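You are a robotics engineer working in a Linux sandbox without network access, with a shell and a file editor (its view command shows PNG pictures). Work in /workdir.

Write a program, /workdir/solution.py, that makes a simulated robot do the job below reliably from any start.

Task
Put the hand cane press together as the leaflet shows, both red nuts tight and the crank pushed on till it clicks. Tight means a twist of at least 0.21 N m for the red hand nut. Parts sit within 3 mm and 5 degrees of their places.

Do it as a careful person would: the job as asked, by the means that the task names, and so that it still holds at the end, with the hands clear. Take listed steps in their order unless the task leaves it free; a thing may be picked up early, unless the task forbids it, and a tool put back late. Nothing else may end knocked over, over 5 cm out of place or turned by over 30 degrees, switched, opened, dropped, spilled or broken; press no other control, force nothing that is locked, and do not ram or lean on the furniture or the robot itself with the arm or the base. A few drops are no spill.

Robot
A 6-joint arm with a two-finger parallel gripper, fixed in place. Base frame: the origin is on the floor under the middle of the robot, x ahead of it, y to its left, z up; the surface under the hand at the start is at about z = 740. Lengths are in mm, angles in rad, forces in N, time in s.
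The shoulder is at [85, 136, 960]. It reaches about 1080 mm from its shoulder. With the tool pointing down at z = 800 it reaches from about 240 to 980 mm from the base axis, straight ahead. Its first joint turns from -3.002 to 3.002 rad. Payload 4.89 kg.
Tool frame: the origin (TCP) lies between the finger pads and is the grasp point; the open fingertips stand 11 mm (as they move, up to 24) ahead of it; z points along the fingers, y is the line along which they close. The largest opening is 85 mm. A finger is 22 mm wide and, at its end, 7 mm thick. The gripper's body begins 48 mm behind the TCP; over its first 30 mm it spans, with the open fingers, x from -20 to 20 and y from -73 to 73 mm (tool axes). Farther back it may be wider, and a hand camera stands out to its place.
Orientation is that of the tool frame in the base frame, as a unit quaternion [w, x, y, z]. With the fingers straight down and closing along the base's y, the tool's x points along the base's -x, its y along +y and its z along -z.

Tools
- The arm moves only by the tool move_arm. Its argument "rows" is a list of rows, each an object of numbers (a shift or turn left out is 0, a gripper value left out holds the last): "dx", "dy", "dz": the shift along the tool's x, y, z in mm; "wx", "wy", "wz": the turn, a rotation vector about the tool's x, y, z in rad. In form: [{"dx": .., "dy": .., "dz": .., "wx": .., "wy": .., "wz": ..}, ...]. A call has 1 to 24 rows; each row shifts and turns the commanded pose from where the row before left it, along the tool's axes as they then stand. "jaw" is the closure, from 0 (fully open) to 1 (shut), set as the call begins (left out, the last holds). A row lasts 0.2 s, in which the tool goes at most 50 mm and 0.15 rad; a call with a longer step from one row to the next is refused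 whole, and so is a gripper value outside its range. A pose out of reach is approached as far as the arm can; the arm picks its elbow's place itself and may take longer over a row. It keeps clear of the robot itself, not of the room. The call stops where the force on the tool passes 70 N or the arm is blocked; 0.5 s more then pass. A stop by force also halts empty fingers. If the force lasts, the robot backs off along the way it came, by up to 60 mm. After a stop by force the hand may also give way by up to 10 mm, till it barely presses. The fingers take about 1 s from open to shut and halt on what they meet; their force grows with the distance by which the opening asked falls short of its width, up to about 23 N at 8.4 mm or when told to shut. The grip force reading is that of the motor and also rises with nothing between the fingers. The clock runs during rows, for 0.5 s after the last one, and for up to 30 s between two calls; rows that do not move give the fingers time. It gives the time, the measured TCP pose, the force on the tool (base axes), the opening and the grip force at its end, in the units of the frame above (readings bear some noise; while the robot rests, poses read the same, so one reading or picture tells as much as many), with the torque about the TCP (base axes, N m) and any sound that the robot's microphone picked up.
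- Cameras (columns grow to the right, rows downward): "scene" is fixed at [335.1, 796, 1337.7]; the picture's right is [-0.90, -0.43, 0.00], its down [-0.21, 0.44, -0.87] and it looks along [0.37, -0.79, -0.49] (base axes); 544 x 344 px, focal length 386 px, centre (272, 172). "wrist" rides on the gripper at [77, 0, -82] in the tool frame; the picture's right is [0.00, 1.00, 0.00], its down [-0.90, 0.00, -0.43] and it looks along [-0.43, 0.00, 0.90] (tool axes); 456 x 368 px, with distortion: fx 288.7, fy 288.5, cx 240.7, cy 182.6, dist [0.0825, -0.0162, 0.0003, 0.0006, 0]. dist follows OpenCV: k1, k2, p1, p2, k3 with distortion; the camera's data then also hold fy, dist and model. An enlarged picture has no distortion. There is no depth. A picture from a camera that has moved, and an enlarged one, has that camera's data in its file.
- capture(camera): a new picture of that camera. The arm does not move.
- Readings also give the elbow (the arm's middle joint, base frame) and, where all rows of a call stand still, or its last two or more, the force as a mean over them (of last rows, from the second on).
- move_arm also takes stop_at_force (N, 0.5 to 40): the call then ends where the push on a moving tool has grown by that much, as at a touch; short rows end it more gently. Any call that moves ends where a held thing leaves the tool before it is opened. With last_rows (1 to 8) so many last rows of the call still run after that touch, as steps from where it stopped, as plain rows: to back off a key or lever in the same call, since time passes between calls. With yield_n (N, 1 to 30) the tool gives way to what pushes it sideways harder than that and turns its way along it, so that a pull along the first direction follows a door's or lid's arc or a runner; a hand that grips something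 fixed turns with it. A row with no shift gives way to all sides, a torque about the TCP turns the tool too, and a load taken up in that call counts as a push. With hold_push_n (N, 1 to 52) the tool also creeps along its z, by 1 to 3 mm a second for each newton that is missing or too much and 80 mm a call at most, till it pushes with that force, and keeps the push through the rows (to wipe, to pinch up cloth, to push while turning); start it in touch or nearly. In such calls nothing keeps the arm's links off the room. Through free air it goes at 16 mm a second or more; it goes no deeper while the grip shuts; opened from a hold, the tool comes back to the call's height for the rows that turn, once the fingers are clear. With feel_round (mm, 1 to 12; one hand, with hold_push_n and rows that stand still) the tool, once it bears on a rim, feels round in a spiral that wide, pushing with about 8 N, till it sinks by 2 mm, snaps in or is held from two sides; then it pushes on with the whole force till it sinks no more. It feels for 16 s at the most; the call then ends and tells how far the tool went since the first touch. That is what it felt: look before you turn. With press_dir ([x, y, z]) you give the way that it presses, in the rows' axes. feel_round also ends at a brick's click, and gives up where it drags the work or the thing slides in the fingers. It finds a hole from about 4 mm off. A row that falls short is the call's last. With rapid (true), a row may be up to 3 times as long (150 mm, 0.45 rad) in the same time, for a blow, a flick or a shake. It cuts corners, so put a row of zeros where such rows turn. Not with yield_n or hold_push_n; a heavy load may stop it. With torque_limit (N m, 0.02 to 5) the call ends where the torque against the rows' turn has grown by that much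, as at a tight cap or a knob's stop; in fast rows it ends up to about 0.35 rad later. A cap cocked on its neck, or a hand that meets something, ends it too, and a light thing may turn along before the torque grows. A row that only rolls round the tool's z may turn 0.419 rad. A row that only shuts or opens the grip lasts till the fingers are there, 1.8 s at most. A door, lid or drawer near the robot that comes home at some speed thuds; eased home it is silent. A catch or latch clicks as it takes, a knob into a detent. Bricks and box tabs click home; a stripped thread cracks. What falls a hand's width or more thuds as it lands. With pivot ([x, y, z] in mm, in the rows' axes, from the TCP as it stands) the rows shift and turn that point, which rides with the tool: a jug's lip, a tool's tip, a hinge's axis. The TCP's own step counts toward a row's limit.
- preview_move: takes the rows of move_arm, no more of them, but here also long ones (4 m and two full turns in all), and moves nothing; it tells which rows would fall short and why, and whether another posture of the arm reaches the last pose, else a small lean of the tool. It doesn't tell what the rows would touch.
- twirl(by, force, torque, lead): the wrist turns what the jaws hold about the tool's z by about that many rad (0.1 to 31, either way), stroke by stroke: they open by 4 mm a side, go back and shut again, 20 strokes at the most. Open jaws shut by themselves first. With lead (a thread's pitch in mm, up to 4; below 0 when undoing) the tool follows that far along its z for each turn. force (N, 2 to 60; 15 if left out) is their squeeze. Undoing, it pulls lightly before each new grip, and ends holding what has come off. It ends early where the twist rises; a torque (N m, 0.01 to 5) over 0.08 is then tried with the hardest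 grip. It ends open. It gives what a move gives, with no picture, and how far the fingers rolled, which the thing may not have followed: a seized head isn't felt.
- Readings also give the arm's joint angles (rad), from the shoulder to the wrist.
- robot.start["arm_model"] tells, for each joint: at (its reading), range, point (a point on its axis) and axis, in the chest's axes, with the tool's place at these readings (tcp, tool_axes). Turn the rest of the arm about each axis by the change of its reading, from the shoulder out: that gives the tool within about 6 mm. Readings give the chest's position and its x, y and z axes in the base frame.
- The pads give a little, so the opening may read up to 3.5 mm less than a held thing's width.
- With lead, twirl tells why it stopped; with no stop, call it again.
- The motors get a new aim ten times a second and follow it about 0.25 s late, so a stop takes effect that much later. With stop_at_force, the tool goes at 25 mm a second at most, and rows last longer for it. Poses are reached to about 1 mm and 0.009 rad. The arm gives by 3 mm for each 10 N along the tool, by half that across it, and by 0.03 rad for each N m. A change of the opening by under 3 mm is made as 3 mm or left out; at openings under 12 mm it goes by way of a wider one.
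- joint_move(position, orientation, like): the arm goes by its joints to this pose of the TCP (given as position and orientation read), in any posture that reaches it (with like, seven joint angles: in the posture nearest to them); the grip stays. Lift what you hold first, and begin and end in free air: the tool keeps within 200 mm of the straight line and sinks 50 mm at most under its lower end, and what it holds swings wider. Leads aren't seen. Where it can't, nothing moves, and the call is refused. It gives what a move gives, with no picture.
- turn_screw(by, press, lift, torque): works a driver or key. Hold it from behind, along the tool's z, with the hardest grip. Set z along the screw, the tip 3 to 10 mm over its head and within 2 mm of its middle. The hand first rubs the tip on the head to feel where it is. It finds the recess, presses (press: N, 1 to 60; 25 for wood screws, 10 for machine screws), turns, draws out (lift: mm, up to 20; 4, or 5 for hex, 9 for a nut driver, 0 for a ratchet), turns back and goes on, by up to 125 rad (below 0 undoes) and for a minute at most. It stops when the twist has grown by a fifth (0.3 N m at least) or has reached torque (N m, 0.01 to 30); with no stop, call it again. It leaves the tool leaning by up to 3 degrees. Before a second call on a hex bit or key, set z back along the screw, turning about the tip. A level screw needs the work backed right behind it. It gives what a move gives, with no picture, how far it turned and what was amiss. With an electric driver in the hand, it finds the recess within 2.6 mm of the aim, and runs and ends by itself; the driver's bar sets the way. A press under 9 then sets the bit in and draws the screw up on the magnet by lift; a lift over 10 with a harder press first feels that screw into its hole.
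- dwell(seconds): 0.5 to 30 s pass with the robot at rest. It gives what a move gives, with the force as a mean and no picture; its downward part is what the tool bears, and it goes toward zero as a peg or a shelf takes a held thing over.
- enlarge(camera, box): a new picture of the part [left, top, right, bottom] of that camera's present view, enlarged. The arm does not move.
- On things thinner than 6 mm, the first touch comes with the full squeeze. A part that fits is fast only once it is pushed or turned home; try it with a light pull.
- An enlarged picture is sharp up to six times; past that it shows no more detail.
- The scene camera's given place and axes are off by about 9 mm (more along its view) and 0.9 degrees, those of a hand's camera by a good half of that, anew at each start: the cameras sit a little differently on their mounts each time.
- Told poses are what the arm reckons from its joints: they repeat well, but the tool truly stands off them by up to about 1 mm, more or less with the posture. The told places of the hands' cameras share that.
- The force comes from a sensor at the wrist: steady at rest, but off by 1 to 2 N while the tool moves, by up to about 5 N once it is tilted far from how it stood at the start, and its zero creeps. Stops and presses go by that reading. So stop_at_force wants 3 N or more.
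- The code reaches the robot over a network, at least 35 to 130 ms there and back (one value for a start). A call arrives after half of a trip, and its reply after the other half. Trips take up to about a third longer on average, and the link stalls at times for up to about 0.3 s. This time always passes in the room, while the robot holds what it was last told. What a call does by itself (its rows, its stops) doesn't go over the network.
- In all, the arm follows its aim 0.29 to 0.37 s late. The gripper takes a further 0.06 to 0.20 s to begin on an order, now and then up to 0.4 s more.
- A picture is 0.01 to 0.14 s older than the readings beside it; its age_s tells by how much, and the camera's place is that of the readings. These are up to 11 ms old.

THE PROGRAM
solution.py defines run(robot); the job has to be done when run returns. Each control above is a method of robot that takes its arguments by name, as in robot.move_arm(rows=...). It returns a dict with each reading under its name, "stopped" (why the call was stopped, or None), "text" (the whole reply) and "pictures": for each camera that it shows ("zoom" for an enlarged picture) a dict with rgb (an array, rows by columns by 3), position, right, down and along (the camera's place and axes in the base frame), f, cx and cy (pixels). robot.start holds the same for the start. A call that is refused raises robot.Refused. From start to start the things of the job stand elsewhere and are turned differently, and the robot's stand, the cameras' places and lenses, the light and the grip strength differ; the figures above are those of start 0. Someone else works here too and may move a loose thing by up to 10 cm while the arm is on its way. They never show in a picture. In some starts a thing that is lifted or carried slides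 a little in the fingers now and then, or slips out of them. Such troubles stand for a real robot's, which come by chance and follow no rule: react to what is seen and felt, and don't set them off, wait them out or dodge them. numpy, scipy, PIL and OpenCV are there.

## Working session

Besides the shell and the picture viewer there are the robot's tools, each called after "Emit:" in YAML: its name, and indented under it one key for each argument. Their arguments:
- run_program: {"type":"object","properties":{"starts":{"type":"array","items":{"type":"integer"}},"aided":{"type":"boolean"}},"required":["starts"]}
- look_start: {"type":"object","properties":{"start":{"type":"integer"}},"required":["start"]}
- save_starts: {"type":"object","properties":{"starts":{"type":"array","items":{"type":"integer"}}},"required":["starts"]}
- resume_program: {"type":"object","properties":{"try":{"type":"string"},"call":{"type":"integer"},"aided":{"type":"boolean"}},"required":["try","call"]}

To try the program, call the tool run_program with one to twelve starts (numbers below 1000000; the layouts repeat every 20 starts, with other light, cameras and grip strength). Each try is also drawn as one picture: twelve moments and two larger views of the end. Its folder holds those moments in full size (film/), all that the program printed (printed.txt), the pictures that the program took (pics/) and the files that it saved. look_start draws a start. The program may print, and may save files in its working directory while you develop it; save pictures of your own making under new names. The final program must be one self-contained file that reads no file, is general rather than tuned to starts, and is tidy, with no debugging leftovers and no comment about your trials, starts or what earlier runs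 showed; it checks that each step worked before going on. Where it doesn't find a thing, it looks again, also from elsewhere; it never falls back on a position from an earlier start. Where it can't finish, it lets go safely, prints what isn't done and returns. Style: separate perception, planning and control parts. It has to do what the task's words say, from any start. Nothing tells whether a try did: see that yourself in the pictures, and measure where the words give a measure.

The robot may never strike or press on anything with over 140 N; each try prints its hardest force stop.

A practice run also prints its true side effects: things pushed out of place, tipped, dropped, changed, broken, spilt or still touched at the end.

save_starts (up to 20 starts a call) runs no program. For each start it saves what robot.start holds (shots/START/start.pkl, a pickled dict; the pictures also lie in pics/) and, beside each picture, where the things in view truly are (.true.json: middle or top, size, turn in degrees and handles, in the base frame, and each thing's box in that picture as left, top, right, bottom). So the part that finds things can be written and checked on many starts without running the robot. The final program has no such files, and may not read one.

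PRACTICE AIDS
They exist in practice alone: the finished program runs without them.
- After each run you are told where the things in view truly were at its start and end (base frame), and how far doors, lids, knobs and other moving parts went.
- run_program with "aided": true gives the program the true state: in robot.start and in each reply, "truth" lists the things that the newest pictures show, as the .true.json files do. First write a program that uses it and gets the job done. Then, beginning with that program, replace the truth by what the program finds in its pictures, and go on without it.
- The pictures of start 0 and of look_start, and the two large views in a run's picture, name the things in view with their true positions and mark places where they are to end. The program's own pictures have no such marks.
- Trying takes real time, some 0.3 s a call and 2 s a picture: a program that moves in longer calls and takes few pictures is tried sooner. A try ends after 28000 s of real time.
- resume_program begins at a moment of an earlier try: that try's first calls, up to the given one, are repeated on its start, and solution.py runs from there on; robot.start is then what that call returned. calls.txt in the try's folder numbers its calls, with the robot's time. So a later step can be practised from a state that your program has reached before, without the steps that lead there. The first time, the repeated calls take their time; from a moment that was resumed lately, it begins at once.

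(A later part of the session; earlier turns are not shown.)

```bash
cd /workdir && cat src/60_scout.py dev/x_common.py dev/lib.py
```

```text
# ======================================================================================
# FINDING THINGS.  What is known about the table, and where to look to know more.
# ======================================================================================

TALLEST = 290.0                 # nothing on the table is taken to be higher, till it has been looked over
WORK_AREA = (380.0, 560.0)      # how far from the press parts are looked for, in its x and y


def log(*words):
    pass


def square(centre, half):
    return np.array([(centre[0] + a * half, centre[1] + b * half, centre[2]) for a in SIDES for b in SIDES])


def surroundings(body, margin):
    corners = carry(body.pose, body.shape.corners)
    return np.vstack([corners + margin * way for way in (X, -X, Y, -Y)])


class Bench:
    """What is known about the table."""

    def __init__(self):
        self.frame = None
        self.fixtures = []      # the leaflet, the cradle and the stand
        self.loose = []
        self.fitted = []
        self.spots = []         # where a part may be put down
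        self.wood = WOOD
        self.floor = TABLE_Z + TALLEST

    def bodies(self, but=None):
        return [body for body in (self.frame, *self.fixtures, *self.fitted, *self.loose) if body and body is not but]

    def screens(self, but=None):
        return [body for body in self.bodies(but) if isinstance(body, Part)]

    def room(self, but=None):
        return Room(self.bodies(but), self.floor)

    def add(self, part):
        """Notes a loose part; of too many of a kind, the least likely is dropped."""
        self.loose.append(part)
        if part.kind.seat and abs(part.pose[2, 3] - TABLE_Z - part.kind.rests[0][2, 3]) < 3:
            self.fixtures.append(Body(part.kind.seat, part.pose))
        if self.lacking(part.kind) < 0:
            self.loose.remove(min(self.loose_of(part.kind), key=lambda other: other.support))

    def loose_of(self, kind):
        return [part for part in self.loose if part.kind is kind]

    def lacking(self, kind):
        return sum(step.kind is kind for step in STEPS) - sum(part.kind is kind for part in self.loose + self.fitted)

    def missing(self):
        return [kind for kind in KINDS if self.lacking(kind)]

    def accounts_for(self, patch):
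        """Whether a patch of colour is on something known, or too far off to matter."""
        point, eye = patch.place(0), patch.picture.camera[:3, 3]
        if (np.abs(carry(inverse(self.frame.pose), point)[:2]) > WORK_AREA).any():
            return True
        rays = np.vstack([point, square(point, 7)])
        return any(body.hides(rays, eye).any() for body in (*self.screens(), *patch.picture.screens))


class Pilot:
    """Takes the hand about the table, clear of all that is known."""

    def __init__(self, robot):
        self.arm = Arm(robot)
        self.eyes = Eyes(robot, self.arm)
        self.bench = Bench()

    def travel(self, tool, load=None):
        corners = self.bench.room().route(self.arm.tool, tool, self.arm.opening, load)
        if corners is None:
            raise Trouble("there is no safe way for the hand")
        self.arm.go(*corners)

    def rise(self, by):
        self.arm.go(raised(self.arm.tool, self.arm.tool[2, 3] + by), pace=15)

    def look(self, points, distance, side=None, slant=0.0):
        """Brings the hand's camera to where it sees the points and takes their picture."""
        target, room = (points.min(0) + points.max(0)) / 2, self.bench.room()
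        for further in (0, 50, 100, 200):
            for tool in viewpoints(room, self.eyes.mount.seat, self.arm.tool, target, distance + further,
                                   side, slant, self.bench.screens()):
                corners = room.route(self.arm.tool, tool, self.arm.opening)
                if corners:
                    self.arm.go(*corners)
                    self.arm.set_opening(FULL_OPENING)
                    return self.eyes.close_up(points)
        raise Trouble("the camera can't be brought to look there")

    def views(self, shots):
        """The pictures of those shots, given as the arguments of `look`, that can be taken."""
        for shot in shots:
            with suppress(Trouble):
                yield self.look(*shot)


class Scout:
    """Finds the press, the leaflet and the parts, and keeps track of them."""

    def __init__(self, pilot):
        self.pilot, self.bench = pilot, pilot.bench

    def survey(self):
        bench, mount = self.bench, self.pilot.eyes.mount
        frame, first = self.find_frame()
        views = [first, *self.look_round(frame, 380, ((1.7, 0.3), (0.5, 0.45), (-0.5, 0.45), (-1.7, 0.3)))]
        frame = calibrate(frame, views, mount)
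        bench.frame = max((frame.at(frame.pose @ twin) for twin in FRAME.twins),
                          key=lambda frame: feature_support(RAILS, frame, views))
        pictures = list(self.scan())
        bench.wood = wood_colour(pictures)
        bench.fixtures.append(self.find_leaflet(pictures))
        bench.floor = TABLE_Z + LOOSE_HEIGHT
        views += self.look_round(frame, 240, ((-2.1, 0.0), (-1.0, 0.1), (0.0, 0.0), (1.0, 0.1), (2.1, 0.0)))
        bench.frame = calibrate(bench.frame, views, mount)
        log("frame", bench.frame.pose[:3, 3], np.degrees(bearing_of(bench.frame.pose[:3, 0])), bench.frame.support,
            six_of(mount.error) * (1, 1, 1, 1e3, 1e3, 1e3))
        self.find_parts(pictures, KINDS)
        self.hunt()
        bench.spots = free_spots(bench.frame.pose, [bench.frame, *bench.loose])
        bench.floor = TABLE_Z

    def find_frame(self):
        """Looks where the fixed camera shows much green, and failing that all round."""
        places = [patch.place(50) for patch in patches(self.pilot.eyes.scene(), "green") if patch.area > 5000]
        places = [place for place in places if np.linalg.norm(place - SHOULDER) < 1100]
        places += [carry(spin(Z, angle), (700, 0, TABLE_Z)) for angle in (0, 0.45, -0.45, 0.9, -0.9, 1.35, -1.35)]
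        for picture in self.pilot.views((square(place, 200), 450) for place in places):
            for patch in patches(picture, "green")[:2]:
                if patch.area > 5000:
                    closer = self.pilot.look(square(patch.place(50), 140), 400)
                    frame = seek(FRAME, SAME, patch.place(50), [closer], 60)
                    if frame.support > 0.45:
                        return frame, closer
        raise Trouble("the press's frame is nowhere to be seen")

    def look_round(self, frame, distance, views):
        back = bearing_of(SHOULDER - frame.middle)
        return list(self.pilot.views((surroundings(frame, 15), distance, back + side, slant) for side, slant in views))

    def scan(self, side=None):
        """Pictures of the whole work area."""
        cells = [(-140, y) for y in (-405, -135, 135, 405)] + [(140, y) for y in (405, 135, -135, -405)]
        return self.pilot.views((square(carry(self.bench.frame.pose, (x, y, 20)), 150), 480, side) for x, y in cells)

    def find_leaflet(self, pictures):
        bench = self.bench
        sheets = sorted((patch for picture in pictures for patch in patches(picture, "pale", bench.wood)
                         if patch.area > 17000 and not bench.accounts_for(patch)), key=lambda patch: -patch.area)
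        for side, patch in itertools.product((None, bearing_of(SHOULDER - bench.frame.middle)), sheets[:3]):
            views = [*self.pilot.views([(square(patch.place(60), 300), 600, side)]),
                     *dict.fromkeys(sheet.picture for sheet in sheets[:3])]
            leaflet = seek(LEAFLET, SAME, patch.place(60), views, 230, [bench.frame])
            log("leaflet", leaflet.middle, leaflet.support)
            if leaflet.support > 0.5:
                return leaflet
        raise Trouble("the leaflet, which the arm has to keep clear of, is nowhere to be seen")

    def find_parts(self, pictures, kinds):
        """Takes a closer look at each patch of colour that may be a part of these kinds."""
        bench = self.bench
        leads = [patch for picture in pictures for colour in dict.fromkeys(kind.colour for kind in kinds)
                 for patch in patches(picture, colour, bench.wood) if patch.on_wood > 0.55 and kinds_for(patch, kinds)]
        tried = []
        for patch in sorted(leads, key=lambda patch: -patch.area):
            place = patch.place(30)
            if not bench.accounts_for(patch) and all(np.linalg.norm(place - old) > 15 for old in tried):
                tried.append(place)
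                size = max(kind.shape.radius for kind in kinds_for(patch, kinds))
                for picture in self.pilot.views([(square(place, 30 + size), 350)]):
                    part = recognise(patch, kinds, picture, bench.wood, bench.screens())
                    log("lead", patch.colour, round(patch.area), place, part and part.kind.name)
                    if part:
                        bench.add(part)

    def hunt(self, near=None):
        """Looks for the parts that are missing: near a place, round the press, and then everywhere."""
        bench = self.bench
        back = bearing_of(SHOULDER - bench.frame.middle)
        ring = [carry(bench.frame.pose @ spin(Z, angle), (150, 0, 20)) for angle in np.arange(6) * np.pi / 3]
        shots = [(square(near, 170), 450, side) for side in (None, back + 2, back - 2) if near is not None]
        shots += [(square(place, 110), 380, bearing_of(place - bench.frame.middle)) for place in ring]
        pictures = itertools.chain(self.pilot.views(shots), self.scan(back + 2), self.scan(back - 2))
        while bench.missing() and (picture := next(pictures, None)):
            log("hunt", [kind.name for kind in bench.missing()])
            self.find_parts([picture], bench.missing())

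    def check_on(self, place):
        """Makes sure that the parts round a place lie where they were last seen, and no others."""
        bench = self.bench
        picture = self.pilot.look(square(place, 125), 380)
        for part in [part for part in bench.loose if picture.shows(part) > 0.8]:
            screens = bench.screens(but=part)
            if len(match(part, picture, screens).points) > 0.6 * len(match(part, picture, ()).points):
                seen = align(part, [picture], screens)
                if seen.support < 0.33:
                    log("gone", part.kind.name, seen.support)
                    bench.loose.remove(part)
                    self.hunt(part.middle)
                    return False
        return True


import pickle, time, os
def _fmt(w):
    if isinstance(w,(tuple,list)): return '('+' '.join(map(_fmt,w))+')'
    if isinstance(w,np.ndarray):
        if w.shape==(6,) and np.abs(w[3:]).max()<0.7 : return '['+' '.join(f'{v:.1f}' for v in w[:3])+' | '+' '.join(f'{np.degrees(v):.1f}' for v in w[3:])+']'
        return '['+' '.join(f'{v:.1f}' for v in w.ravel())+']'
    if isinstance(w,(float,np.floating)): return f'{w:.2f}'
    return str(w)
_calls=[0]; _LOG=[]
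def log(*words):
    _LOG.append(f'{_calls[0]} '+' '.join(map(_fmt,words)))
    with open('log.txt','a') as f: f.write(_LOG[-1]+'\n')
class Counting:
    def __init__(s,r): s.r=r; s.start=r.start; s.Refused=r.Refused
    def __getattr__(s,k):
        f=getattr(s.r,k)
        def g(**kw):
            _calls[0]+=1; o=f(**kw)
            if o.get('stopped') and 'as much as was asked' not in o['stopped']: log('STOP',o['stopped'][:150])
            for l in o.get('text','').split('\n'):
                if 'sound' in l.lower() or 'heard' in l.lower(): log('SOUND',l)
            return o
        return g
_ALL={k.name:k for k in (*KINDS,FRAME,LEAFLET)}
def _pk(b): return (b.kind.name,True,b.pose) if isinstance(b,Part) else ([k.name for k in KINDS if k.seat is b.shape][0],False,b.pose)
def _up(t): return part_at(_ALL[t[0]],t[2]) if t[1] else Body(_ALL[t[0]].seat,t[2])
def save(job,tag):
    b=job.bench
    pickle.dump(dict(call=_calls[0],frame=b.frame.pose,fixtures=[*map(_pk,b.fixtures)],loose=[*map(_pk,b.loose)],fitted=[*map(_pk,b.fitted)],spots=b.spots,wood=b.wood,
        mount=(job.eyes.mount.seat,job.eyes.mount.error),lens=job.eyes.lens,load=job.load and _pk(job.load)),open(f'state_{tag}.pkl','wb'))
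    log('SAVED',tag)
def restore(robot,path):
    d=pickle.load(open(path,'rb')); old=Eyes.__init__
    def init(e,r,arm): e.robot,e.arm,e.lens,e.mount=r,arm,d['lens'],Mount(*d['mount'])
    Eyes.__init__=init; job=Fitter(robot); Eyes.__init__=old; b=job.bench; b.frame=part_at(FRAME,d['frame'])
    b.fixtures,b.loose,b.fitted=([*map(_up,d[k])] for k in ('fixtures','loose','fitted')); b.spots,b.wood,b.floor=d['spots'],d['wood'],TABLE_Z
    for p in b.loose: p.support=0.7
    job.load=d['load'] and _up(d['load']); _calls[0]=d['call']; return job
_run=run; _complete=Fitter.complete
def _c(self,step):
    save(self,len(self.bench.fitted)); t=time.process_time(); _complete(self,step); log('cpu',round(time.process_time()-t))
Fitter.complete=_c
def run(robot): _run(Counting(robot))
def go_on(robot,path):
    job=restore(Counting(robot),path)
    for step in STEPS[len(job.bench.fitted):]: job.complete(step)
    job.pilot.rise(100)
import glob,pickle,json,sys,time,os
from PIL import Image, ImageDraw
for _f in sorted(glob.glob('/workdir/src/*.py')): exec(compile(open(_f).read(),_f,'exec'))
np.set_printoptions(precision=2,suppress=True,linewidth=170)
def truth(s):
    out=[]
    for c in ('scene','wrist'):
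        for t in json.load(open(f'/workdir/shots/{s%20}/pics/000_{c}.true.json'))['things']:
            if 'stand' not in t['name'] and 'leaflet' not in t['name'] and 'cradle' not in t['name'] and not any(o['name']==t['name'] and o['centre']==t['centre'] for o in out): out.append(t)
    return out
def draw(pic,bodies,screens=(),scale=1.0,label=''):
    im=cv2.resize(pic.rgb.astype(np.uint8),None,fx=scale,fy=scale,interpolation=cv2.INTER_CUBIC)
    for b in bodies:
        m=match(b,pic,[s for s in screens if s is not b])
        if not len(m.points): continue
        for u,ok in zip((pic.project(m.points)+0.5)*scale-0.5,m.borne_out()):
            a,c=int(round(u[0])),int(round(u[1])); im[c:c+1+(scale>1.4),a:a+1+(scale>1.4)]=(0,255,255) if ok else (255,0,255)
    im=np.ascontiguousarray(im[::-1,::-1]); cv2.putText(im,label,(3,12),0,0.45,(255,255,0),1); return im
def sheet(ims,out='/workdir/v/a.png',n=4):
    ims=list(ims); h=max(i.shape[0] for i in ims); w=max(i.shape[1] for i in ims); n=min(n,len(ims))
    M=np.zeros((h*((len(ims)+n-1)//n),w*n,3),np.uint8)
    for k,i in enumerate(ims): M[k//n*h:k//n*h+i.shape[0],k%n*w:k%n*w+i.shape[1]]=i
    Image.fromarray(M).save(out)
def survey(s):
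    f=sorted(glob.glob(f'/workdir/runs/*_start{s}/survey.pkl'))[-1]; d=pickle.load(open(f,'rb'))
    m=Mount(*d['mount']); pics=[Picture(r,m,85) for r in d['raw']]
    return part_at(FRAME,d['frame']),m,pics,d
LF={0:(1089,49,-92),18:(436,-62,90),2:(1162,10,-94),8:(1095,-59,-82),11:(296,317,136),14:(1121,71,-87),15:(1152,39,-89)}
def leaflet(s): x,y,a=LF[s]; return part_at(LEAFLET,shift(x,y,740)@spin(Z,np.radians(a+90))@shift(-96.5))
KINDS=list(dict.fromkeys(st.kind for st in STEPS))
def runpics(run):
    run=glob.glob(f'/workdir/runs/{run}*')[0] if not run.startswith('/') else run
    calls=[int(l.split()[0]) for l in open(run+'/calls.txt') if l.split()[-1]=='enlarge']
    fs=sorted(glob.glob(run+'/pics/*_zoom.png'),key=lambda f:int(os.path.basename(f).split('_')[0]))
    out={}
    for c,f in zip(calls[::-1],fs[::-1]):
        d=json.load(open(f[:-4]+'.json')); d['rgb']=np.array(Image.open(f).convert('RGB')); out[c]=d
    return out
_ALL={k.name:k for k in (*KINDS,FRAME,LEAFLET)}
def _up(t): return part_at(_ALL[t[0]],t[2]) if t[1] else Body(_ALL[t[0]].seat,t[2])
def state(run,tag):
    run=glob.glob(f'/workdir/runs/{run}*')[0]
    d=pickle.load(open(f'{run}/state_{tag}.pkl','rb')); b=Bench(); b.frame=part_at(FRAME,d['frame'])
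    b.fixtures,b.loose,b.fitted=([*map(_up,d[k])] for k in ('fixtures','loose','fitted')); b.spots,b.wood,b.floor=d['spots'],d['wood'],TABLE_Z
    return b,Mount(*d['mount']),d
def f6(s): return '['+' '.join(f'{v:.1f}' for v in s[:3])+' | '+' '.join(f'{np.degrees(v):.1f}' for v in s[3:])+']'
def plan_view(b,label='',extra=()):
    im=np.full((420,420,3),255,np.uint8); f=lambda p:np.int32(np.c_[210-np.atleast_2d(p)[:,1]*0.3,400-np.atleast_2d(p)[:,0]*0.3])
    for x in [*b.bodies(),*extra]:
        c={'green':(0,140,0),'red':(220,0,0),'bronze':(220,130,0),'pale':(90,90,200)}[x.kind.colour] if isinstance(x,Part) else (160,130,90)
        cv2.polylines(im,[cv2.convexHull(f(carry(x.pose,x.shape.corners)))],True,c,1)
    for p in b.spots: cv2.circle(im,tuple(f(p)[0].tolist()),0,(0,0,0))
    t=np.linspace(-1.4,1.4); cv2.polylines(im,[f(np.c_[60+921*np.cos(t),921*np.sin(t)])],False,(255,0,0)); cv2.putText(im,str(label),(5,15),0,0.5,(0,0,0)); return im
```

```bash
cd /workdir && cat src/70_fitter.py dev/t12.py dev/t9.py; nproc; free -g
```

```text
# ======================================================================================
# THE JOB.  Each part is found, taken, put in and checked, in the leaflet's order.
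# ======================================================================================

ATTEMPTS = 6
IN_GRIP = (3.0, 2.0, 0.5, 0.02, 0.02, 0.06)     # a held part's spread: it may slide along the pads
PRESS_SPREAD = (0.7, 0.7, 0.7, 0.001, 0.001, 0.003)
IN_PLACE = (1.5, 1.5, 1.0, 0.015, 0.015, 0.02)
TOLERANCE = 3.0, np.radians(5)
TOUCH = 8.0             # N
NUT_TORQUE = 0.33       # N m; aimed at
NUT_TIGHT = 0.25        # N m; enough, with a margin over the 0.21 that the task asks for
THREAD_PITCH = 1.0


class Fitter:
    def __init__(self, robot):
        self.pilot = Pilot(robot)
        self.scout = Scout(self.pilot)
        self.arm, self.eyes, self.bench = self.pilot.arm, self.pilot.eyes, self.pilot.bench
        self.load = None        # the part in the hand, placed in the tool's axes
        self.grasp = None
        self.origin = None      # where it was taken from

    def complete(self, step):
        """Does a step of the leaflet, starting afresh when something goes wrong."""
        for attempt in range(ATTEMPTS):
            try:
                return self.fit(step)
            except Trouble as trouble:
                log("TROUBLE", trouble)
                self.empty_hand()
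                if attempt == ATTEMPTS - 1:
                    raise

    def fit(self, step):
        log("==", step.kind.name)
        part, grasp, goal = self.prepare(step)
        self.pick(part, grasp)
        self.insert(step, goal)
        if step.kind is CRANK:
            self.fasten_crank(step)
            goal = self.bench.frame.pose @ step.goal
        elif step.kind is NUT:
            self.tighten_nut(goal)
        else:
            self.let_go()
            self.pilot.rise(max(60, step.clear - 20))
        self.inspect(part_at(step.kind, goal))

    # ---- taking parts and putting them down

    def prepare(self, step):
        """The part for a step, lying so that it can be fitted, with its grasp and its goal."""
        bench, press = self.bench, self.bench.frame.pose
        for _ in range(ATTEMPTS):
            if not bench.loose_of(step.kind):
                self.scout.hunt(self.arm.tool[:3, 3] * (1, 1, 0) + TABLE_Z * Z)
            parts = bench.loose_of(step.kind)
            if not parts:
                raise Trouble(f"the {step.kind.name} is nowhere to be seen")
            plans = [(part, *plan) for part in parts if (plan := plan_fitting(bench.room(but=part), part, step, press))]
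            plan = min(plans, key=lambda plan: plan[1].cost, default=None)
            if self.scout.check_on((plan or parts)[0].middle):
                if plan:
                    return plan
                self.restage(parts[0], step)
        raise Trouble(f"the {step.kind.name} can't be brought to hand")

    def restage(self, part, step):
        """Puts a part where the hand can take it the way that its step needs."""
        plan = plan_detour(self.bench.room(but=part), part, step, self.bench.frame.pose, self.bench.spots)
        if plan is None:
            raise Trouble(f"the hand can't take the {part.kind.name}")
        grasp, place = plan
        log("detour to", place[:3, 3])
        if self.scout.check_on(place[:3, 3]):
            self.pick(part, grasp)
            self.put_down(place)

    def pick(self, part, grasp):
        arm, bench = self.arm, self.bench
        opening = opening_for(bench.room(but=part), part, grasp)
        log("grasp", grasp.hold, round(grasp.cost, 2), opening)
        above = backed_off(grasp.tool_at(part.pose), APPROACH)
        if not bench.room().allows([shift(z=up) @ above for up in (0, 30, 60, 90)], FULL_OPENING, margin=5):
            arm.set_opening(opening)
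        self.pilot.travel(above)
        seen = search(part, [self.eyes.close_up(surroundings(part, 15))], 6, 0.06, bench.screens(but=part))
        log("seen", seen.support, six_of(inverse(part.pose) @ seen.pose))
        if seen.support < 0.4:
            bench.loose.remove(part)
            raise Trouble(f"the {part.kind.name} isn't where it was")
        part.pose = seen.pose
        self.close_on(part, grasp, opening)
        bench.loose.remove(part)
        self.grasp, self.origin = grasp, part.pose @ spin(Y, grasp.hold.rock)
        self.load = part.at(inverse(arm.tool) @ self.origin)
        arm.go(pose(LIFT * grasp.way_out(part.pose)) @ arm.tool, pace=10)
        log("lifted", arm.force, arm.reply["moment"])
        self.check_load(self.eyes.close_up(surroundings(self.held(), 15)))

    def close_on(self, part, grasp, opening):
        arm, tool = self.arm, grasp.tool_at(part.pose)
        arm.set_opening(opening)
        arm.go(backed_off(tool, APPROACH - 12))
        if arm.feel(tool, TOUCH, (0, 5)) and gap(arm.tool, tool)[0] > 2.5:
            log("touch on the way down", six_of(inverse(tool) @ arm.tool))
            arm.go(backed_off(tool, APPROACH), pace=10)
            raise Trouble(f"the fingers met something at the {part.kind.name}")
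        arm.set_opening(0)
        log("gripped", arm.opening, six_of(inverse(tool) @ arm.tool), arm.force, arm.reply["grasp_force"])
        if not arm.holds(grasp.hold.width):
            arm.set_opening(opening)
            arm.go(backed_off(tool, APPROACH), pace=10)
            raise Trouble(f"the fingers didn't shut on the {part.kind.name}")

    def held(self):
        return self.load.at(self.arm.tool @ self.load.pose)

    def check_load(self, picture):
        """Measures how the part sits in the fingers."""
        expected = self.load.at(picture.tool @ self.load.pose)
        pads = picture.tool @ shift(z=tip_reach(self.arm.opening) - 6) @ spin(X, np.pi / 2)
        seen = locate(expected, [picture], self.bench.screens(), IN_GRIP, pads, 10, 0.2)
        log("load", seen.support, six_of(about(inverse(pads @ spin(X, -np.pi / 2)), seen.pose @ inverse(expected.pose))))
        if seen.support < 0.35:
            raise Trouble(f"the {self.load.kind.name} isn't in the hand as it should be")
        self.load = seen.at(inverse(picture.tool) @ seen.pose)

    def let_go(self, spare=RELEASE):
        part, self.load = self.held(), None
        self.arm.set_opening(self.grasp.hold.width + spare)
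        return part

    def put_down(self, place):
        arm, way = self.arm, turn(self.grasp.hold.rock * place[:3, 1]) @ Z

        def tool_for(distance):
            return pose(way * distance) @ place @ inverse(self.load.pose)

        self.pilot.travel(tool_for(LIFT), self.load)
        self.check_load(self.eyes.close_up(surroundings(self.held(), 15)))
        arm.settle(tool_for(LIFT - 8), way, 0.8)
        arm.feel(tool_for(-8), TOUCH, (0, 14))
        log("down", six_of(inverse(place) @ self.held().pose))
        self.bench.loose.append(self.let_go().at(place @ spin(Y, -self.grasp.hold.rock)))
        arm.go(backed_off(arm.tool, APPROACH), pace=10)

    def empty_hand(self):
        """Puts back what the hand still holds."""
        self.arm.rest()
        if self.load and self.arm.holds(self.grasp.hold.width):
            self.put_down(self.origin)
        elif self.load:
            log("LOST", self.load.kind.name, self.arm.tool[:3, 3])
            self.load = None

    # ---- putting parts in

    def sight_in(self, goal):
        """Measures the load and the press in one picture; gives the goal as the arm sees it here."""
        bench, round_load = self.bench, surroundings(self.held(), 25)
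        picture = self.eyes.close_up(np.vstack([round_load, round_load - 30 * Z]))
        self.check_load(picture)
        screens = [*bench.screens(but=bench.frame), self.held()]
        frame = align(bench.frame, [picture], screens, PRESS_SPREAD, pose(self.held().middle), 1.5)
        log("press", frame.support, six_of(inverse(bench.frame.pose) @ frame.pose))
        return frame.pose @ inverse(bench.frame.pose) @ goal

    def insert(self, step, goal):
        """Slides the load along its guides till it bears on its seat."""
        arm, way = self.arm, way_of(step, self.bench.frame.pose)

        def tool_for(distance):
            return pose(way * distance) @ place @ inverse(self.load.pose)

        def left():
            return (self.held().pose[:3, 3] - place[:3, 3]) @ way

        place = goal
        self.pilot.travel(tool_for(step.clear), self.load)
        for attempt in range(3):
            place = self.sight_in(goal)
            if not can_fit(self.bench.room(), step, place, way, replace(self.grasp, grip=inverse(self.load.pose)), -1.5):
                raise Trouble(f"the {step.kind.name} has slid too far in the fingers")
            arm.settle(tool_for(step.clear), way, 1.0)
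            if step.clear - step.entry > 30 and not arm.feel(tool_for(step.entry + 10), TOUCH):
                place = self.sight_in(goal)
            if left() < step.entry + 31:
                arm.settle(tool_for(step.entry + 4), way)
                log("settled", six_of(inverse(place) @ self.held().pose), arm.force)
                arm.feel(tool_for(-7), TOUCH, (10, 12))
                log("in", six_of(inverse(place) @ self.held().pose), arm.force)
                if attempt and left() > step.short:
                    arm.feel_round(-way)
                    arm.feel(pose(-way * (left() + 7)) @ arm.tool, 2 * TOUCH, (0, 12))
                    log("felt in", six_of(inverse(place) @ self.held().pose), arm.force)
                if left() < step.short:
                    return
            arm.go(pose(way * (step.clear - left())) @ arm.tool, pace=8)
        raise Trouble(f"the {step.kind.name} doesn't go in")

    def inspect(self, part):
        """Checks by eye that a part sits in its place; if not, it counts as loose again."""
        bench, outline = self.bench, surroundings(part, 15)
        back = bearing_of(SHOULDER - part.middle)
        self.arm.set_opening(FULL_OPENING)
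        pictures = [self.eyes.close_up(outline)]
        seen = align(part, pictures, bench.screens(), IN_PLACE)
        log("placed", seen.support, six_of(inverse(part.pose) @ seen.pose))
        if seen.support < 0.45 or not part.near(seen, *np.multiply(TOLERANCE, 0.7)):
            pictures += self.pilot.views((outline, 260, back + side, 0.3) for side in (0.9, -0.9))
            seen = locate(part, pictures, bench.screens(), FREE, None, 12, 0.15)
            log("placed again", seen.support, six_of(inverse(part.pose) @ seen.pose))
            if seen.support < 0.35 or not part.near(seen, *TOLERANCE):
                bench.loose += [seen] if seen.support > 0.35 else []
                raise Trouble(f"the {part.kind.name} doesn't sit in its place")
        bench.fitted.append(part)

    # ---- the nuts and the crank

    def tighten_nut(self, goal):
        """Screws down the nut that sits on its stud, till the twist has been felt twice running."""
        arm = self.arm
        height = (self.let_go(14).pose[2, 3] - goal[2, 3]).clip(0, None)
        tight = 0
        for _ in range(9):
            upright = tool_down(goal[:3, 3] + (max(height, 4.5) + 10 + tip_reach(NUT.holds[0].width)) * Z,
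                                lean_and_yaw(arm.tool)[1])
            arm.go(upright, pace=10)
            arm.settle(upright, Z, 0.8)
            rolled, twist = arm.twirl(NUT_TORQUE, THREAD_PITCH)
            log("twirl", rolled, twist, arm.tool[2, 3] - upright[2, 3])
            height -= rolled / (2 * np.pi) * THREAD_PITCH
            tight = tight + 1 if twist >= NUT_TIGHT else 0
            if tight == 2:
                break
        self.pilot.rise(60)
        if tight < 2:
            raise Trouble("a red hand nut doesn't get tight")

    def fasten_crank(self, step):
        """Lets the crank down till it hangs, pushes it on till it clicks, and sets it straight."""
        arm, bench = self.arm, self.bench
        crank = part_at(CRANK, bench.frame.pose @ step.goal)
        clicked = arm.heard_click
        arm.follow(plan_swing(bench.room(), arm.tool, self.held(), crank), rest=2)
        self.let_go(10)
        arm.go(backed_off(arm.tool, 25), pace=10)
        self.pilot.rise(30)
        bench.loose.append(crank)
        log("clicked", clicked)
        if not clicked:
            self.push_hub(crank)
        self.set_crank(crank)
        bench.loose.remove(crank)

    def push_hub(self, crank):
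        arm, way = self.arm, crank.pose[:3, 1]
        touch = plan_push(self.bench.room(but=crank), crank, arm.tool)
        if touch is None:
            raise Trouble("the hand can't get at the crank's hub")
        arm.set_opening(0)
        self.pilot.travel(pose(-25 * way) @ touch)
        arm.heard_click = False
        for force in (15, 28, 40, 52):
            if force > 40:
                arm.press(way, force)
            else:
                arm.feel(pose((5 + force / 3) * way) @ touch, force, (0, 25))
            log("push", force, six_of(inverse(crank.pose) @ arm.tool @ inverse(touch) @ crank.pose), arm.force)
            if arm.heard_click:
                break
        arm.go(pose(-25 * way) @ touch, pace=10)
        if not arm.heard_click:
            raise Trouble("the crank doesn't click")

    def set_crank(self, crank):
        """Rocks the crank to plumb, and so eases its roller back to the middle of its play."""
        arm, bench = self.arm, self.bench
        room = bench.room(but=crank)
        grasp, opening = next(((grasp, opening) for grasp in grasps_of(crank)
                               if (opening := opening_for(room, crank, grasp, 3))), (None, None))
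        if grasp:
            tool = grasp.tool_at(crank.pose)
            self.pilot.travel(backed_off(tool, APPROACH))
            arm.set_opening(FULL_OPENING)
            picture = self.eyes.close_up(surroundings(crank, 25))
            axes = crank.pose @ spin(X, np.pi / 2)
            seen = search(crank, [picture], 0, 0.8, bench.screens(but=crank), (0.3, 0.3, 2, 0.005, 0.005, 0.3), axes)
            offset = six_of(inverse(crank.pose) @ seen.pose)
            log("crank hangs", seen.support, offset)
            self.close_on(seen, grasp, opening)
            shares = np.linspace(0, 1, 21)[1:]
            arm.follow([grasp.tool_at(crank.pose @ nudge((1 - share) * offset) @ shift(y=share * min(offset[1], 0.8))
                                      @ spin(Y, 0.2 * np.sin(2 * np.pi * share))) for share in shares], rest=2)
            log("rocked", six_of(inverse(crank.pose) @ arm.tool @ inverse(grasp.grip)), arm.force)
            arm.set_opening(opening)
            arm.go(backed_off(tool, APPROACH), pace=10)


def run(robot):
    fitter, done = Fitter(robot), 0
    try:
        fitter.scout.survey()
        for step in STEPS:
            fitter.complete(step)
            done += 1
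    except (Trouble, robot.Refused) as trouble:
        print(f"Stopped because {trouble}. Not fitted: {', '.join(step.kind.name for step in STEPS[done:])}.")
    else:
        print("The press is together: both nuts are tight and the crank has clicked on.")
    with suppress(Trouble, robot.Refused):
        fitter.pilot.rise(100)
exec(open('/workdir/dev/lib.py').read())
ims=[]
for run,cs in (('018_start101',(274,277,283,286)),('018_start114',(254,257,263,266)),('018_start102',(288,292,298,301))):
    P=runpics(run); b,m,d=state(run,8); part=b.loose_of(GUARD)[0]; print(part.middle,np.degrees(bearing_of(part.pose[:3,0])))
    g,goal=plan_fitting(b.room(but=part),part,STEPS[8],b.frame.pose)
    for i,c in enumerate(cs):
        pic=Picture(P[c],m,4 if i>1 else 85); exp=part.at(pic.tool@inverse(g.grip)) if i>1 else part
        ims.append(draw(pic,[exp],[b.frame],0.75,label=str(c)))
sheet(ims,n=4)
exec(open('/workdir/dev/lib.py').read())
def true_parts(s,fr=None):
    P=[]
    for t in truth(s):
        k=[k for k in KINDS if k.name==t['name']][0]; a=np.radians(t['yaw']); c=np.array(t['centre'])
        off={PAN:90,SIEVE:90,BRONZE:90,NYLON:90,GUARD:90,BRIDGE:90,NUT:0,LONG_ROLLER:180,SHORT_ROLLER:180,CRANK:139.4}[k]
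        T=spin(Z,a+np.radians(off))@k.rests[0]; m=carry(T,k.shape.middle)
        P.append(part_at(k,shift(c[0]-m[0],c[1]-m[1],740)@T))
    return P
def simulate(s,b):
    o=[]; t0=time.time(); press=b.frame.pose
    for st in STEPS:
        res=''
        for _ in range(2):
            parts=b.loose_of(st.kind)
            if not parts: res='?'; break
            plans=[(p,*pl) for p in parts if (pl:=plan_fitting(b.room(but=p),p,st,press))]
            if plans:
                p,g,goal=min(plans,key=lambda x:x[1].cost); res+=f"{g.cost:.2f}/{opening_for(b.room(but=p),p,g)-g.hold.width:.0f}"; break
            p=parts[0]; d=plan_detour(b.room(but=p),p,st,press,b.spots)
            if not d: res+='FAIL'; break
            res+=f'DET({d[0].cost:.2f},{d[1][0,3]:.0f},{d[1][1,3]:.0f})'; p.pose=d[1]
        if parts: b.loose.remove(p)
        if st.kind is CRANK and plans:
            cr=part_at(CRANK,press@st.goal); tool=goal@g.grip
            sw=plan_swing(b.room(),tool,part_at(CRANK,goal),cr); res+=f' swing{len(sw)} push{plan_push(b.room(),cr,shift(z=100)@tool) is not None} set{next((round(g.cost,2) for g in grasps_of(cr) if opening_for(b.room(),cr,g,3)),None)}'
        o.append(f"{st.kind.name.split()[0][:2]}{st.kind.name.split()[-1][:2]} {res}".replace('/22','')); b.fitted.append(part_at(st.kind,press@st.goal))
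    print(s,round(time.time()-t0,1),', '.join(o),flush=True)
if __name__=='__main__':
  for s in LF:
    b=Bench(); b.frame=survey(s)[0]; b.fixtures=[leaflet(s)]; b.floor=TABLE_Z
    for p in true_parts(s): b.add(p)
    b.spots=free_spots(b.frame.pose,[b.frame,*b.loose]); simulate(s,b)
2
               total        used        free      shared  buff/cache   available
Mem:               3           0           3           0           0           3
Swap:              0           0           0
```

```bash
cd /workdir && cat runs/018_start101/log.txt | cut -c1-170; python3 dev/t12.py
```

```text
32 leaflet [1012.3 164.4 872.3] 0.73
42 frame [690.8 94.9 740.4] -0.04 0.75 [-3.6 1.6 -0.3 2.4 -7.9 -7.6]
44 fits ((pan 0.77) (siev 0.39) (roll 0.00) (roll 0.28))
44 lead pale 14538 [756.2 288.4 770.0] juice pan
46 fits ((pan 0.36) (siev 0.87) (roll 0.00) (roll 0.17) (guar 0.26))
46 lead pale 11251 [746.2 529.5 770.0] juice sieve
48 fits ((brid 0.79))
48 lead green 6817 [633.0 -167.4 770.0] top bridge
50 fits ((pan 0.28) (siev 0.29) (roll 0.64) (roll 0.00) (guar 0.47))
50 lead pale 5416 [525.7 414.2 770.0] long-shaft roller
52 fits ((pan 0.29) (siev 0.24) (roll 0.00) (roll 0.67) (guar 0.47))
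52 lead pale 5350 [608.9 390.0 770.0] short-shaft roller
54 fits ((roll 0.00) (roll 0.09) (bear 0.18) (guar 0.18))
54 lead pale 2382 [588.1 622.6 770.0] None
57 fits ((brid 0.10) (cran 0.56) (cran 0.23))
57 lead green 1274 [793.8 -50.8 770.0] hand crank
59 fits ((bear 0.65))
59 lead bronze 1237 [564.9 122.7 770.0] bronze bearing
61 fits ((bear 0.81) (guar 0.20))
61 lead pale 1082 [670.2 -50.1 770.0] nylon bearing
63 fits ((bear 0.69) (guar 0.06))
63 lead pale 964 [491.1 -129.3 770.0] nylon bearing
65 fits ((nut 0.83))
65 lead red 905 [639.5 255.8 770.0] red hand nut
67 fits ((nut 0.85))
67 lead red 850 [518.8 241.7 770.0] red hand nut
69 fits ((bear 0.21) (guar 0.76))
69 lead pale 766 [926.0 -238.8 770.0] feed guard
71 fits ((bear 0.74))
71 lead bronze 765 [504.9 16.6 770.0] bronze bearing
73 fits ((bear 0.18) (guar 0.25))
73 lead pale 325 [722.5 638.7 770.0] None
73 SAVED 0
73 == juice pan
75 grasp Hold(centre=(60.75, 0, 18), closing=0, width=1.5, depth=8, rock=0.0, roll=0.0) 0.30 23.50
78 seen 0.15 [0.5 -13.6 0.0 | 0.0 0.0 -1.0]
78 TROUBLE the juice pan isn't where it was
79 == juice pan
81 hunt (juice pan)
83 fits ((pan 0.95))
83 lead pale 14737 [835.8 314.9 770.0] juice pan
85 grasp Hold(centre=(60.75, 0, 18), closing=0, width=1.5, depth=8, rock=0.0, roll=0.0) 0.30 23.50
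87 seen 0.91 [-0.7 1.0 0.1 | 0.1 0.0 0.1]
91 gripped 2.80 [0.2 -0.1 0.5 | -0.2 -0.3 0.1] [-0.9 0.0 0.0] 31.40
92 lifted [-0.6 -0.5 -1.8] (0.02 -0.13 -0.01)
93 load 0.89 [-0.3 -0.5 -0.0 | -0.5 -0.1 0.2]
96 load 0.89 [-0.2 -0.3 -0.0 | 0.4 -0.7 0.2]
96 press 0.72 [0.2 0.1 0.1 | -0.0 -0.0 0.0]
99 load 0.91 [-0.3 0.1 0.1 | -0.5 1.6 -0.3]
99 press 0.82 [-0.6 0.0 0.2 | -0.0 -0.0 -0.0]
103 settled [0.0 0.0 9.3 | -0.2 0.2 -0.0] [-1.1 0.1 -0.8]
104 in [0.2 0.1 -0.8 | 0.3 -0.2 -0.0] [0.3 -0.1 0.8]
108 placed 0.91 [1.2 0.1 0.3 | -1.0 -0.7 0.3]
108 cpu 1
108 SAVED 1
108 == juice sieve
110 grasp Hold(centre=(52, 0, 31), closing=0, width=3, depth=5, rock=0.0, roll=0.0) 0.26 25.00
112 seen 0.76 [0.3 -0.2 -0.9 | -0.1 -0.0 -0.1]
116 gripped 4.00 [0.1 0.1 -0.5 | -0.3 0.2 -0.3] [-0.3 -0.3 0.1] 32.00
117 lifted [-0.4 -0.6 -1.4] (0.06 -0.07 -0.01)
118 load 0.78 [0.1 0.2 -0.0 | -0.9 1.2 -0.4]
121 load 0.80 [-0.0 -0.1 -0.0 | 0.2 -0.5 -0.3]
121 press 0.70 [0.0 0.0 -0.1 | 0.0 -0.0 0.0]
123 load 0.83 [0.4 -0.1 -0.3 | -0.1 -0.5 -0.5]
123 press 0.83 [0.2 -0.5 -0.1 | 0.0 0.0 -0.1]
127 settled [-0.3 -0.1 26.6 | 0.2 0.4 -0.1] [-0.5 -0.3 -0.4]
128 in [0.2 -0.1 0.2 | -0.1 -0.1 -0.1] [-0.2 -0.1 1.0]
132 placed 0.82 [0.7 1.4 -0.4 | 0.4 -0.4 -1.2]
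132 cpu 1
132 SAVED 2
132 == long-shaft roller
134 grasp Hold(centre=(0, 6, 0), closing=0, width=47.8, depth=11, rock=0.0, roll=0.0) 0.06 69.80
137 seen 0.72 [-0.3 -0.3 0.0 | 0.0 -0.0 0.0]
141 gripped 47.60 [0.3 -0.1 -0.0 | -0.1 0.2 -0.2] [-1.2 -0.4 1.0] 34.80
142 lifted [-0.4 0.4 -6.2] (-0.06 -0.06 0.00)
143 load 0.82 [-0.0 -0.3 -0.2 | -0.1 -0.2 -0.2]
146 load 0.74 [0.0 -0.0 -0.1 | -0.0 -0.0 0.0]
146 press 0.63 [-0.2 -0.0 -0.1 | -0.0 -0.0 -0.0]
149 load 0.77 [-0.0 -0.0 -0.1 | -0.0 -0.1 -0.0]
149 press 0.62 [-0.4 0.2 -0.3 | -0.0 0.0 -0.0]
153 settled [-0.1 0.2 16.5 | -0.2 0.4 -0.3] [-0.5 -0.4 -5.8]
154 in [-0.3 0.0 -0.0 | -0.1 0.2 0.0] [-0.5 -0.4 -4.0]
158 placed 0.68 [0.1 0.6 -0.4 | 0.0 -0.0 0.0]
158 cpu 1
158 SAVED 3
158 == bronze bearing
160 grasp Hold(centre=(0, 0, 42), closing=1, width=23, depth=8, rock=0.0, roll=0.0) 0.00 45.00
162 seen 0.80 [0.3 -0.4 -0.3 | -0.0 -0.0 0.1]
166 gripped 23.20 [0.3 -0.3 -0.3 | 0.3 0.3 0.0] [-0.4 -0.1 0.1] 36.20
167 lifted [-0.3 -0.4 -3.1] (0.05 -0.03 -0.02)
168 load 0.80 [-0.2 -0.6 1.1 | -0.1 -0.2 -0.1]
170 load 0.74 [-0.1 0.0 0.1 | 0.0 0.1 0.0]
170 press 0.63 [-0.2 -0.2 0.1 | 0.0 -0.0 -0.0]
172 settled [-0.0 -0.3 94.0 | 0.0 -0.0 0.1] [-0.4 -0.8 -2.2]
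173 in [-0.0 -0.5 -1.4 | 0.0 -0.0 0.1] [-0.4 -0.3 -2.3]
177 placed 0.73 [-0.5 -0.6 0.3 | -0.2 -1.0 -0.1]
177 cpu 1
177 SAVED 4
177 == bronze bearing
179 grasp Hold(centre=(0, 0, 42), closing=1, width=23, depth=8, rock=0.0, roll=0.0) 0.00 45.00
181 seen 0.79 [-0.0 0.3 -0.2 | 0.0 -0.0 0.5]
185 gripped 23.20 [-0.3 -0.8 0.4 | -0.1 -0.0 -0.2] [-1.1 -0.6 0.7] 35.80
186 lifted [-0.6 -0.2 -2.9] (0.00 -0.07 -0.02)
187 load 0.82 [0.1 -1.0 -0.0 | -0.2 -0.1 -0.3]
190 load 0.70 [0.0 -0.0 -0.0 | 0.0 -0.2 0.2]
190 press 0.63 [-0.0 0.1 0.2 | -0.0 -0.0 0.0]
195 settled [0.1 0.5 93.7 | 0.2 -0.3 0.0] [-0.9 -0.4 -2.2]
196 in [0.1 -0.0 -1.6 | 0.1 0.1 0.0] [-0.6 -0.6 -2.0]
200 placed 0.77 [-0.5 0.3 -0.5 | 0.0 -0.4 0.0]
200 cpu 1
200 SAVED 5
200 == short-shaft roller
202 grasp Hold(centre=(0, 6, 0), closing=0, width=47.8, depth=11, rock=0.0, roll=0.0) 0.01 69.80
204 seen 0.74 [-0.4 -0.2 0.0 | 0.0 -0.0 0.0]
208 gripped 47.60 [-0.5 -0.3 0.2 | -0.2 0.0 -0.1] [-0.4 0.2 0.3] 35.30
209 lifted [-0.8 -0.4 -6.1] (0.04 -0.10 -0.01)
210 load 0.78 [-0.4 -0.5 0.0 | -0.3 -0.1 -0.2]
213 load 0.73 [-0.0 -0.0 -0.1 | -0.1 -0.0 0.1]
213 press 0.60 [-0.2 0.1 -0.3 | -0.0 -0.0 0.0]
215 load 0.74 [-0.1 -0.0 -0.1 | -0.0 -0.1 -0.0]
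215 press 0.66 [-0.2 -0.1 -0.4 | -0.0 0.0 -0.0]
219 settled [-0.0 -0.1 15.8 | 0.1 -0.3 -0.1] [-0.8 -0.4 -5.4]
220 in [0.1 0.2 -0.3 | -0.2 0.1 0.2] [-1.1 -0.8 -4.9]
224 placed 0.70 [0.4 -0.1 -0.6 | 0.0 -0.0 0.2]
224 cpu 1
224 SAVED 6
224 == nylon bearing
226 grasp Hold(centre=(0, 0, 34), closing=1, width=23, depth=5.5, rock=0.0, roll=0.0) 0.00 45.00
228 seen 0.85 [-0.9 -0.3 -0.1 | 0.0 -0.0 0.1]
232 gripped 23.20 [0.3 -0.0 -0.1 | 0.0 -0.1 -0.4] [-0.7 0.1 0.4] 36.20
233 lifted [-0.9 -0.5 -1.1] (0.06 -0.15 -0.01)
234 load 0.78 [-0.4 -0.4 0.8 | -0.0 -0.5 -0.3]
237 load 0.71 [0.6 -0.1 -1.0 | -0.1 -0.1 0.0]
237 press 0.50 [-0.3 0.1 -0.0 | 0.0 0.0 -0.0]
242 settled [0.1 -0.3 43.3 | -0.1 -0.0 0.1] [-0.9 -0.4 -0.1]
243 in [-0.1 -0.4 0.0 | 0.1 -0.0 0.1] [-0.5 -0.7 0.7]
247 placed 0.86 [-0.8 0.0 0.2 | -0.1 0.5 0.2]
247 cpu 1
247 SAVED 7
247 == nylon bearing
249 grasp Hold(centre=(0, 0, 34), closing=1, width=23, depth=5.5, rock=0.0, roll=0.0) 0.09 37.00
253 seen 0.83 [0.0 -0.4 -0.2 | -0.0 0.0 -0.0]
257 gripped 23.20 [-0.2 0.1 -0.8 | -0.2 0.1 0.2] [-0.3 -0.1 0.2] 35.60
258 lifted [-0.5 -0.8 -1.1] (0.12 -0.08 0.01)
259 load 0.71 [-0.3 -0.1 0.7 | 0.0 -0.4 0.1]
262 load 0.64 [0.0 -0.1 0.1 | 0.1 0.5 -0.0]
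262 press 0.67 [-0.2 -0.1 0.1 | -0.0 -0.0 -0.0]
267 settled [0.2 0.7 44.1 | 0.0 -0.4 -0.2] [-0.7 -0.9 -0.4]
268 in [-0.0 0.2 -0.6 | 0.0 0.1 -0.2] [-0.8 -0.2 0.5]
272 placed 0.76 [0.3 -0.1 0.3 | 0.2 -0.4 -0.3]
272 cpu 1
272 SAVED 8
272 == feed guard
274 grasp Hold(centre=(0, 0, 81), closing=0, width=4, depth=5, rock=0, roll=0.0) 0.00 26
277 seen 0.61 [0.7 -8.0 -0.0 | 0.0 -0.2 0.2]
281 gripped 4.00 [0.6 0.1 -0.4 | -0.2 -0.3 -0.1] [-0.5 -0.8 -0.1] 32.80
282 lifted [-0.6 -0.4 -2.5] (0.05 -0.09 0.00)
283 load 0.83 [-0.2 0.2 2.5 | -1.3 0.7 0.1]
286 load 0.82 [0.4 -0.2 1.0 | -0.1 -0.3 0.1]
286 press 0.53 [-0.1 -0.0 0.0 | 0.0 0.0 0.0]
289 load 0.85 [-0.2 0.2 1.6 | 0.1 0.2 0.0]
289 press 0.63 [-0.5 0.0 -0.1 | 0.0 0.0 -0.0]
293 settled [-0.4 -0.1 69.1 | 0.2 -0.0 -0.5] [-0.4 -0.5 -1.7]
294 in [0.4 0.2 41.1 | 0.5 -0.2 0.2] [-0.8 -0.5 -2.2]
296 load 0.77 [-0.2 0.1 0.1 | 0.6 -1.2 -0.9]
296 press 0.60 [-0.3 -0.1 0.1 | -0.0 0.0 -0.0]
299 load 0.75 [0.0 -0.0 -0.1 | 0.1 0.1 -0.1]
299 press 0.56 [-0.3 -0.2 -0.2 | -0.0 0.0 0.0]
303 settled [-0.3 -0.6 68.8 | -0.1 0.1 -0.1] [-0.9 0.2 -1.7]
304 in [0.2 -0.4 36.8 | 0.1 -0.0 -0.1] [-0.9 -0.3 -2.2]
305 STOP stopped in row 12: it sank and bears again, or is held from two sides; the commanded pose is now the measured one
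306 felt in [1.0 -10.6 2.1 | 5.0 -0.3 0.5] [-0.1 0.0 0.9]
310 placed 0.61 [-0.8 0.0 -0.0 | 0.0 0.2 0.8]
310 cpu 2
310 SAVED 9
310 == top bridge
312 grasp Hold(centre=(0, 0, 18), closing=0, width=14, depth=6, rock=0.0, roll=0.0) 0.00 36.00
315 seen 0.65 [0.2 -0.2 -0.6 | 0.0 0.0 0.1]
319 gripped 14.00 [-0.1 0.4 0.2 | -0.2 -0.2 -0.0] [-1.2 0.1 0.2] 36.00
320 lifted [-0.8 0.2 -4.3] (-0.06 -0.12 0.00)
321 load 0.64 [-0.3 -0.1 0.3 | -0.4 -0.2 0.1]
324 load 0.64 [0.2 -0.8 -0.3 | -1.6 0.2 0.2]
324 press 0.55 [-0.1 0.0 0.0 | 0.0 0.0 -0.0]
329 settled [-0.3 -0.0 24.9 | -0.2 0.0 -0.1] [-0.8 -0.1 -3.4]
330 in [-0.1 -0.1 0.2 | -0.2 -0.3 -0.3] [-1.3 -0.2 -3.2]
334 placed 0.75 [0.3 0.3 0.7 | 0.4 -0.9 0.3]
334 cpu 1
334 SAVED 10
334 == red hand nut
336 grasp Hold(centre=(0, 0, 15), closing=0, width=31.7, depth=5, rock=0.0, roll=0.0) 0.00 53.70
338 seen 0.79 [-0.5 0.1 -0.1 | -0.0 -0.0 0.4]
342 gripped 32.00 [0.2 -0.3 0.3 | 0.2 0.3 0.1] [-0.9 0.0 0.0] 35.60
343 lifted [-1.1 -0.4 -1.0] (0.06 -0.18 -0.01)
344 load 0.81 [-0.4 -0.6 0.2 | -0.0 -0.3 0.0]
346 load 0.79 [-0.1 -0.0 0.1 | 0.0 -0.3 0.0]
346 press 0.70 [-0.2 0.2 -0.1 | 0.0 -0.0 -0.1]
350 settled [0.0 0.2 16.6 | 0.1 -0.2 -0.2] [-0.9 0.0 -0.2]
351 in [0.0 -0.2 6.9 | 0.1 -0.2 -0.2] [-0.7 -0.1 0.3]
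356 twirl 16.23 0.00 -2.21
358 twirl 15.71 0.00 -1.04
363 STOP the twist at the wrist rose to the torque asked for
363 twirl 5.31 0.33 -0.74
365 STOP the twist at the wrist rose to the torque asked for
365 twirl 0.00 0.33 0.26
368 placed 0.84 [0.0 0.3 -0.3 | 0.1 -0.2 -0.0]
368 cpu 1
368 SAVED 11
368 == red hand nut
370 grasp Hold(centre=(0, 0, 15), closing=0, width=31.7, depth=5, rock=0.0, roll=0.0) 0.00 53.70
372 seen 0.78 [-0.2 0.3 -0.4 | 0.0 0.0 0.9]
376 gripped 31.60 [0.0 -0.5 -0.2 | 0.0 0.1 0.1] [-0.9 -0.2 0.8] 35.70
377 lifted [-0.5 -0.2 -1.1] (0.05 -0.09 0.00)
378 load 0.77 [-0.7 -0.8 0.8 | -0.2 -0.3 -0.0]
380 load 0.75 [-0.2 -0.0 0.3 | 0.1 -0.2 -0.0]
380 press 0.66 [-0.1 -0.3 -0.0 | -0.0 -0.0 -0.0]
382 settled [0.0 0.4 17.3 | 0.1 -0.2 -0.1] [-0.8 -0.4 0.4]
383 in [-0.2 0.2 7.0 | 0.0 0.0 0.4] [-0.7 -0.5 0.7]
386 twirl 17.45 0.00 -3.34
388 twirl 15.71 0.00 -2.14
390 STOP the twist at the wrist rose to the torque asked for
390 twirl 4.85 0.33 -0.24
392 STOP the twist at the wrist rose to the torque asked for
392 twirl 0.33 0.33 -0.14
395 placed 0.78 [-0.4 -0.0 -0.3 | -0.1 -0.2 0.0]
395 cpu 1
395 SAVED 12
395 == hand crank
397 grasp Hold(centre=(56.0, -40, 0), closing=0, width=24, depth=7, rock=0.0, roll=0.0) 0.14 46.00
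399 seen 0.72 [-0.5 -0.5 -0.0 | 0.0 -0.0 -0.0]
403 gripped 24.00 [0.4 -0.1 -0.3 | -0.0 0.4 -0.1] [-1.5 -0.4 0.2] 35.80
404 lifted [-1.1 -0.1 -1.9] (0.02 -0.19 0.02)
405 load 0.76 [-0.1 -0.3 0.3 | 0.0 0.0 -0.0]
407 load 0.74 [-0.1 -0.0 0.2 | 0.0 0.0 -0.0]
407 press 0.00 [0.0 0.0 0.0 | 0.0 0.0 0.0]
411 settled [-0.7 -22.2 0.5 | -0.3 0.2 0.4] [-1.1 -0.4 -1.5]
412 SOUND heard: snap
412 in [0.1 1.5 -0.8 | -0.2 -0.5 0.0] [-0.7 -1.7 -2.6]
416 clicked True
421 crank hangs 0.65 [0.1 1.0 -0.5 | -0.0 5.1 0.3]
425 gripped 24.00 [0.4 -1.0 -0.5 | 0.3 0.0 0.1] [-0.8 -0.3 0.2] 35.90
426 rocked [-0.0 0.7 0.1 | 0.1 0.0 0.1] [-0.6 -4.3 0.2]
430 placed 0.67 [0.3 0.9 -0.6 | -0.0 -0.7 0.4]
430 cpu 1
[ 894.76 -233.73  789.04] -32.939645813259425
[ 967.98 -212.16  788.24] 9.696521557391781
[ 966.64 -363.37  788.82] 30.091478696190357
```

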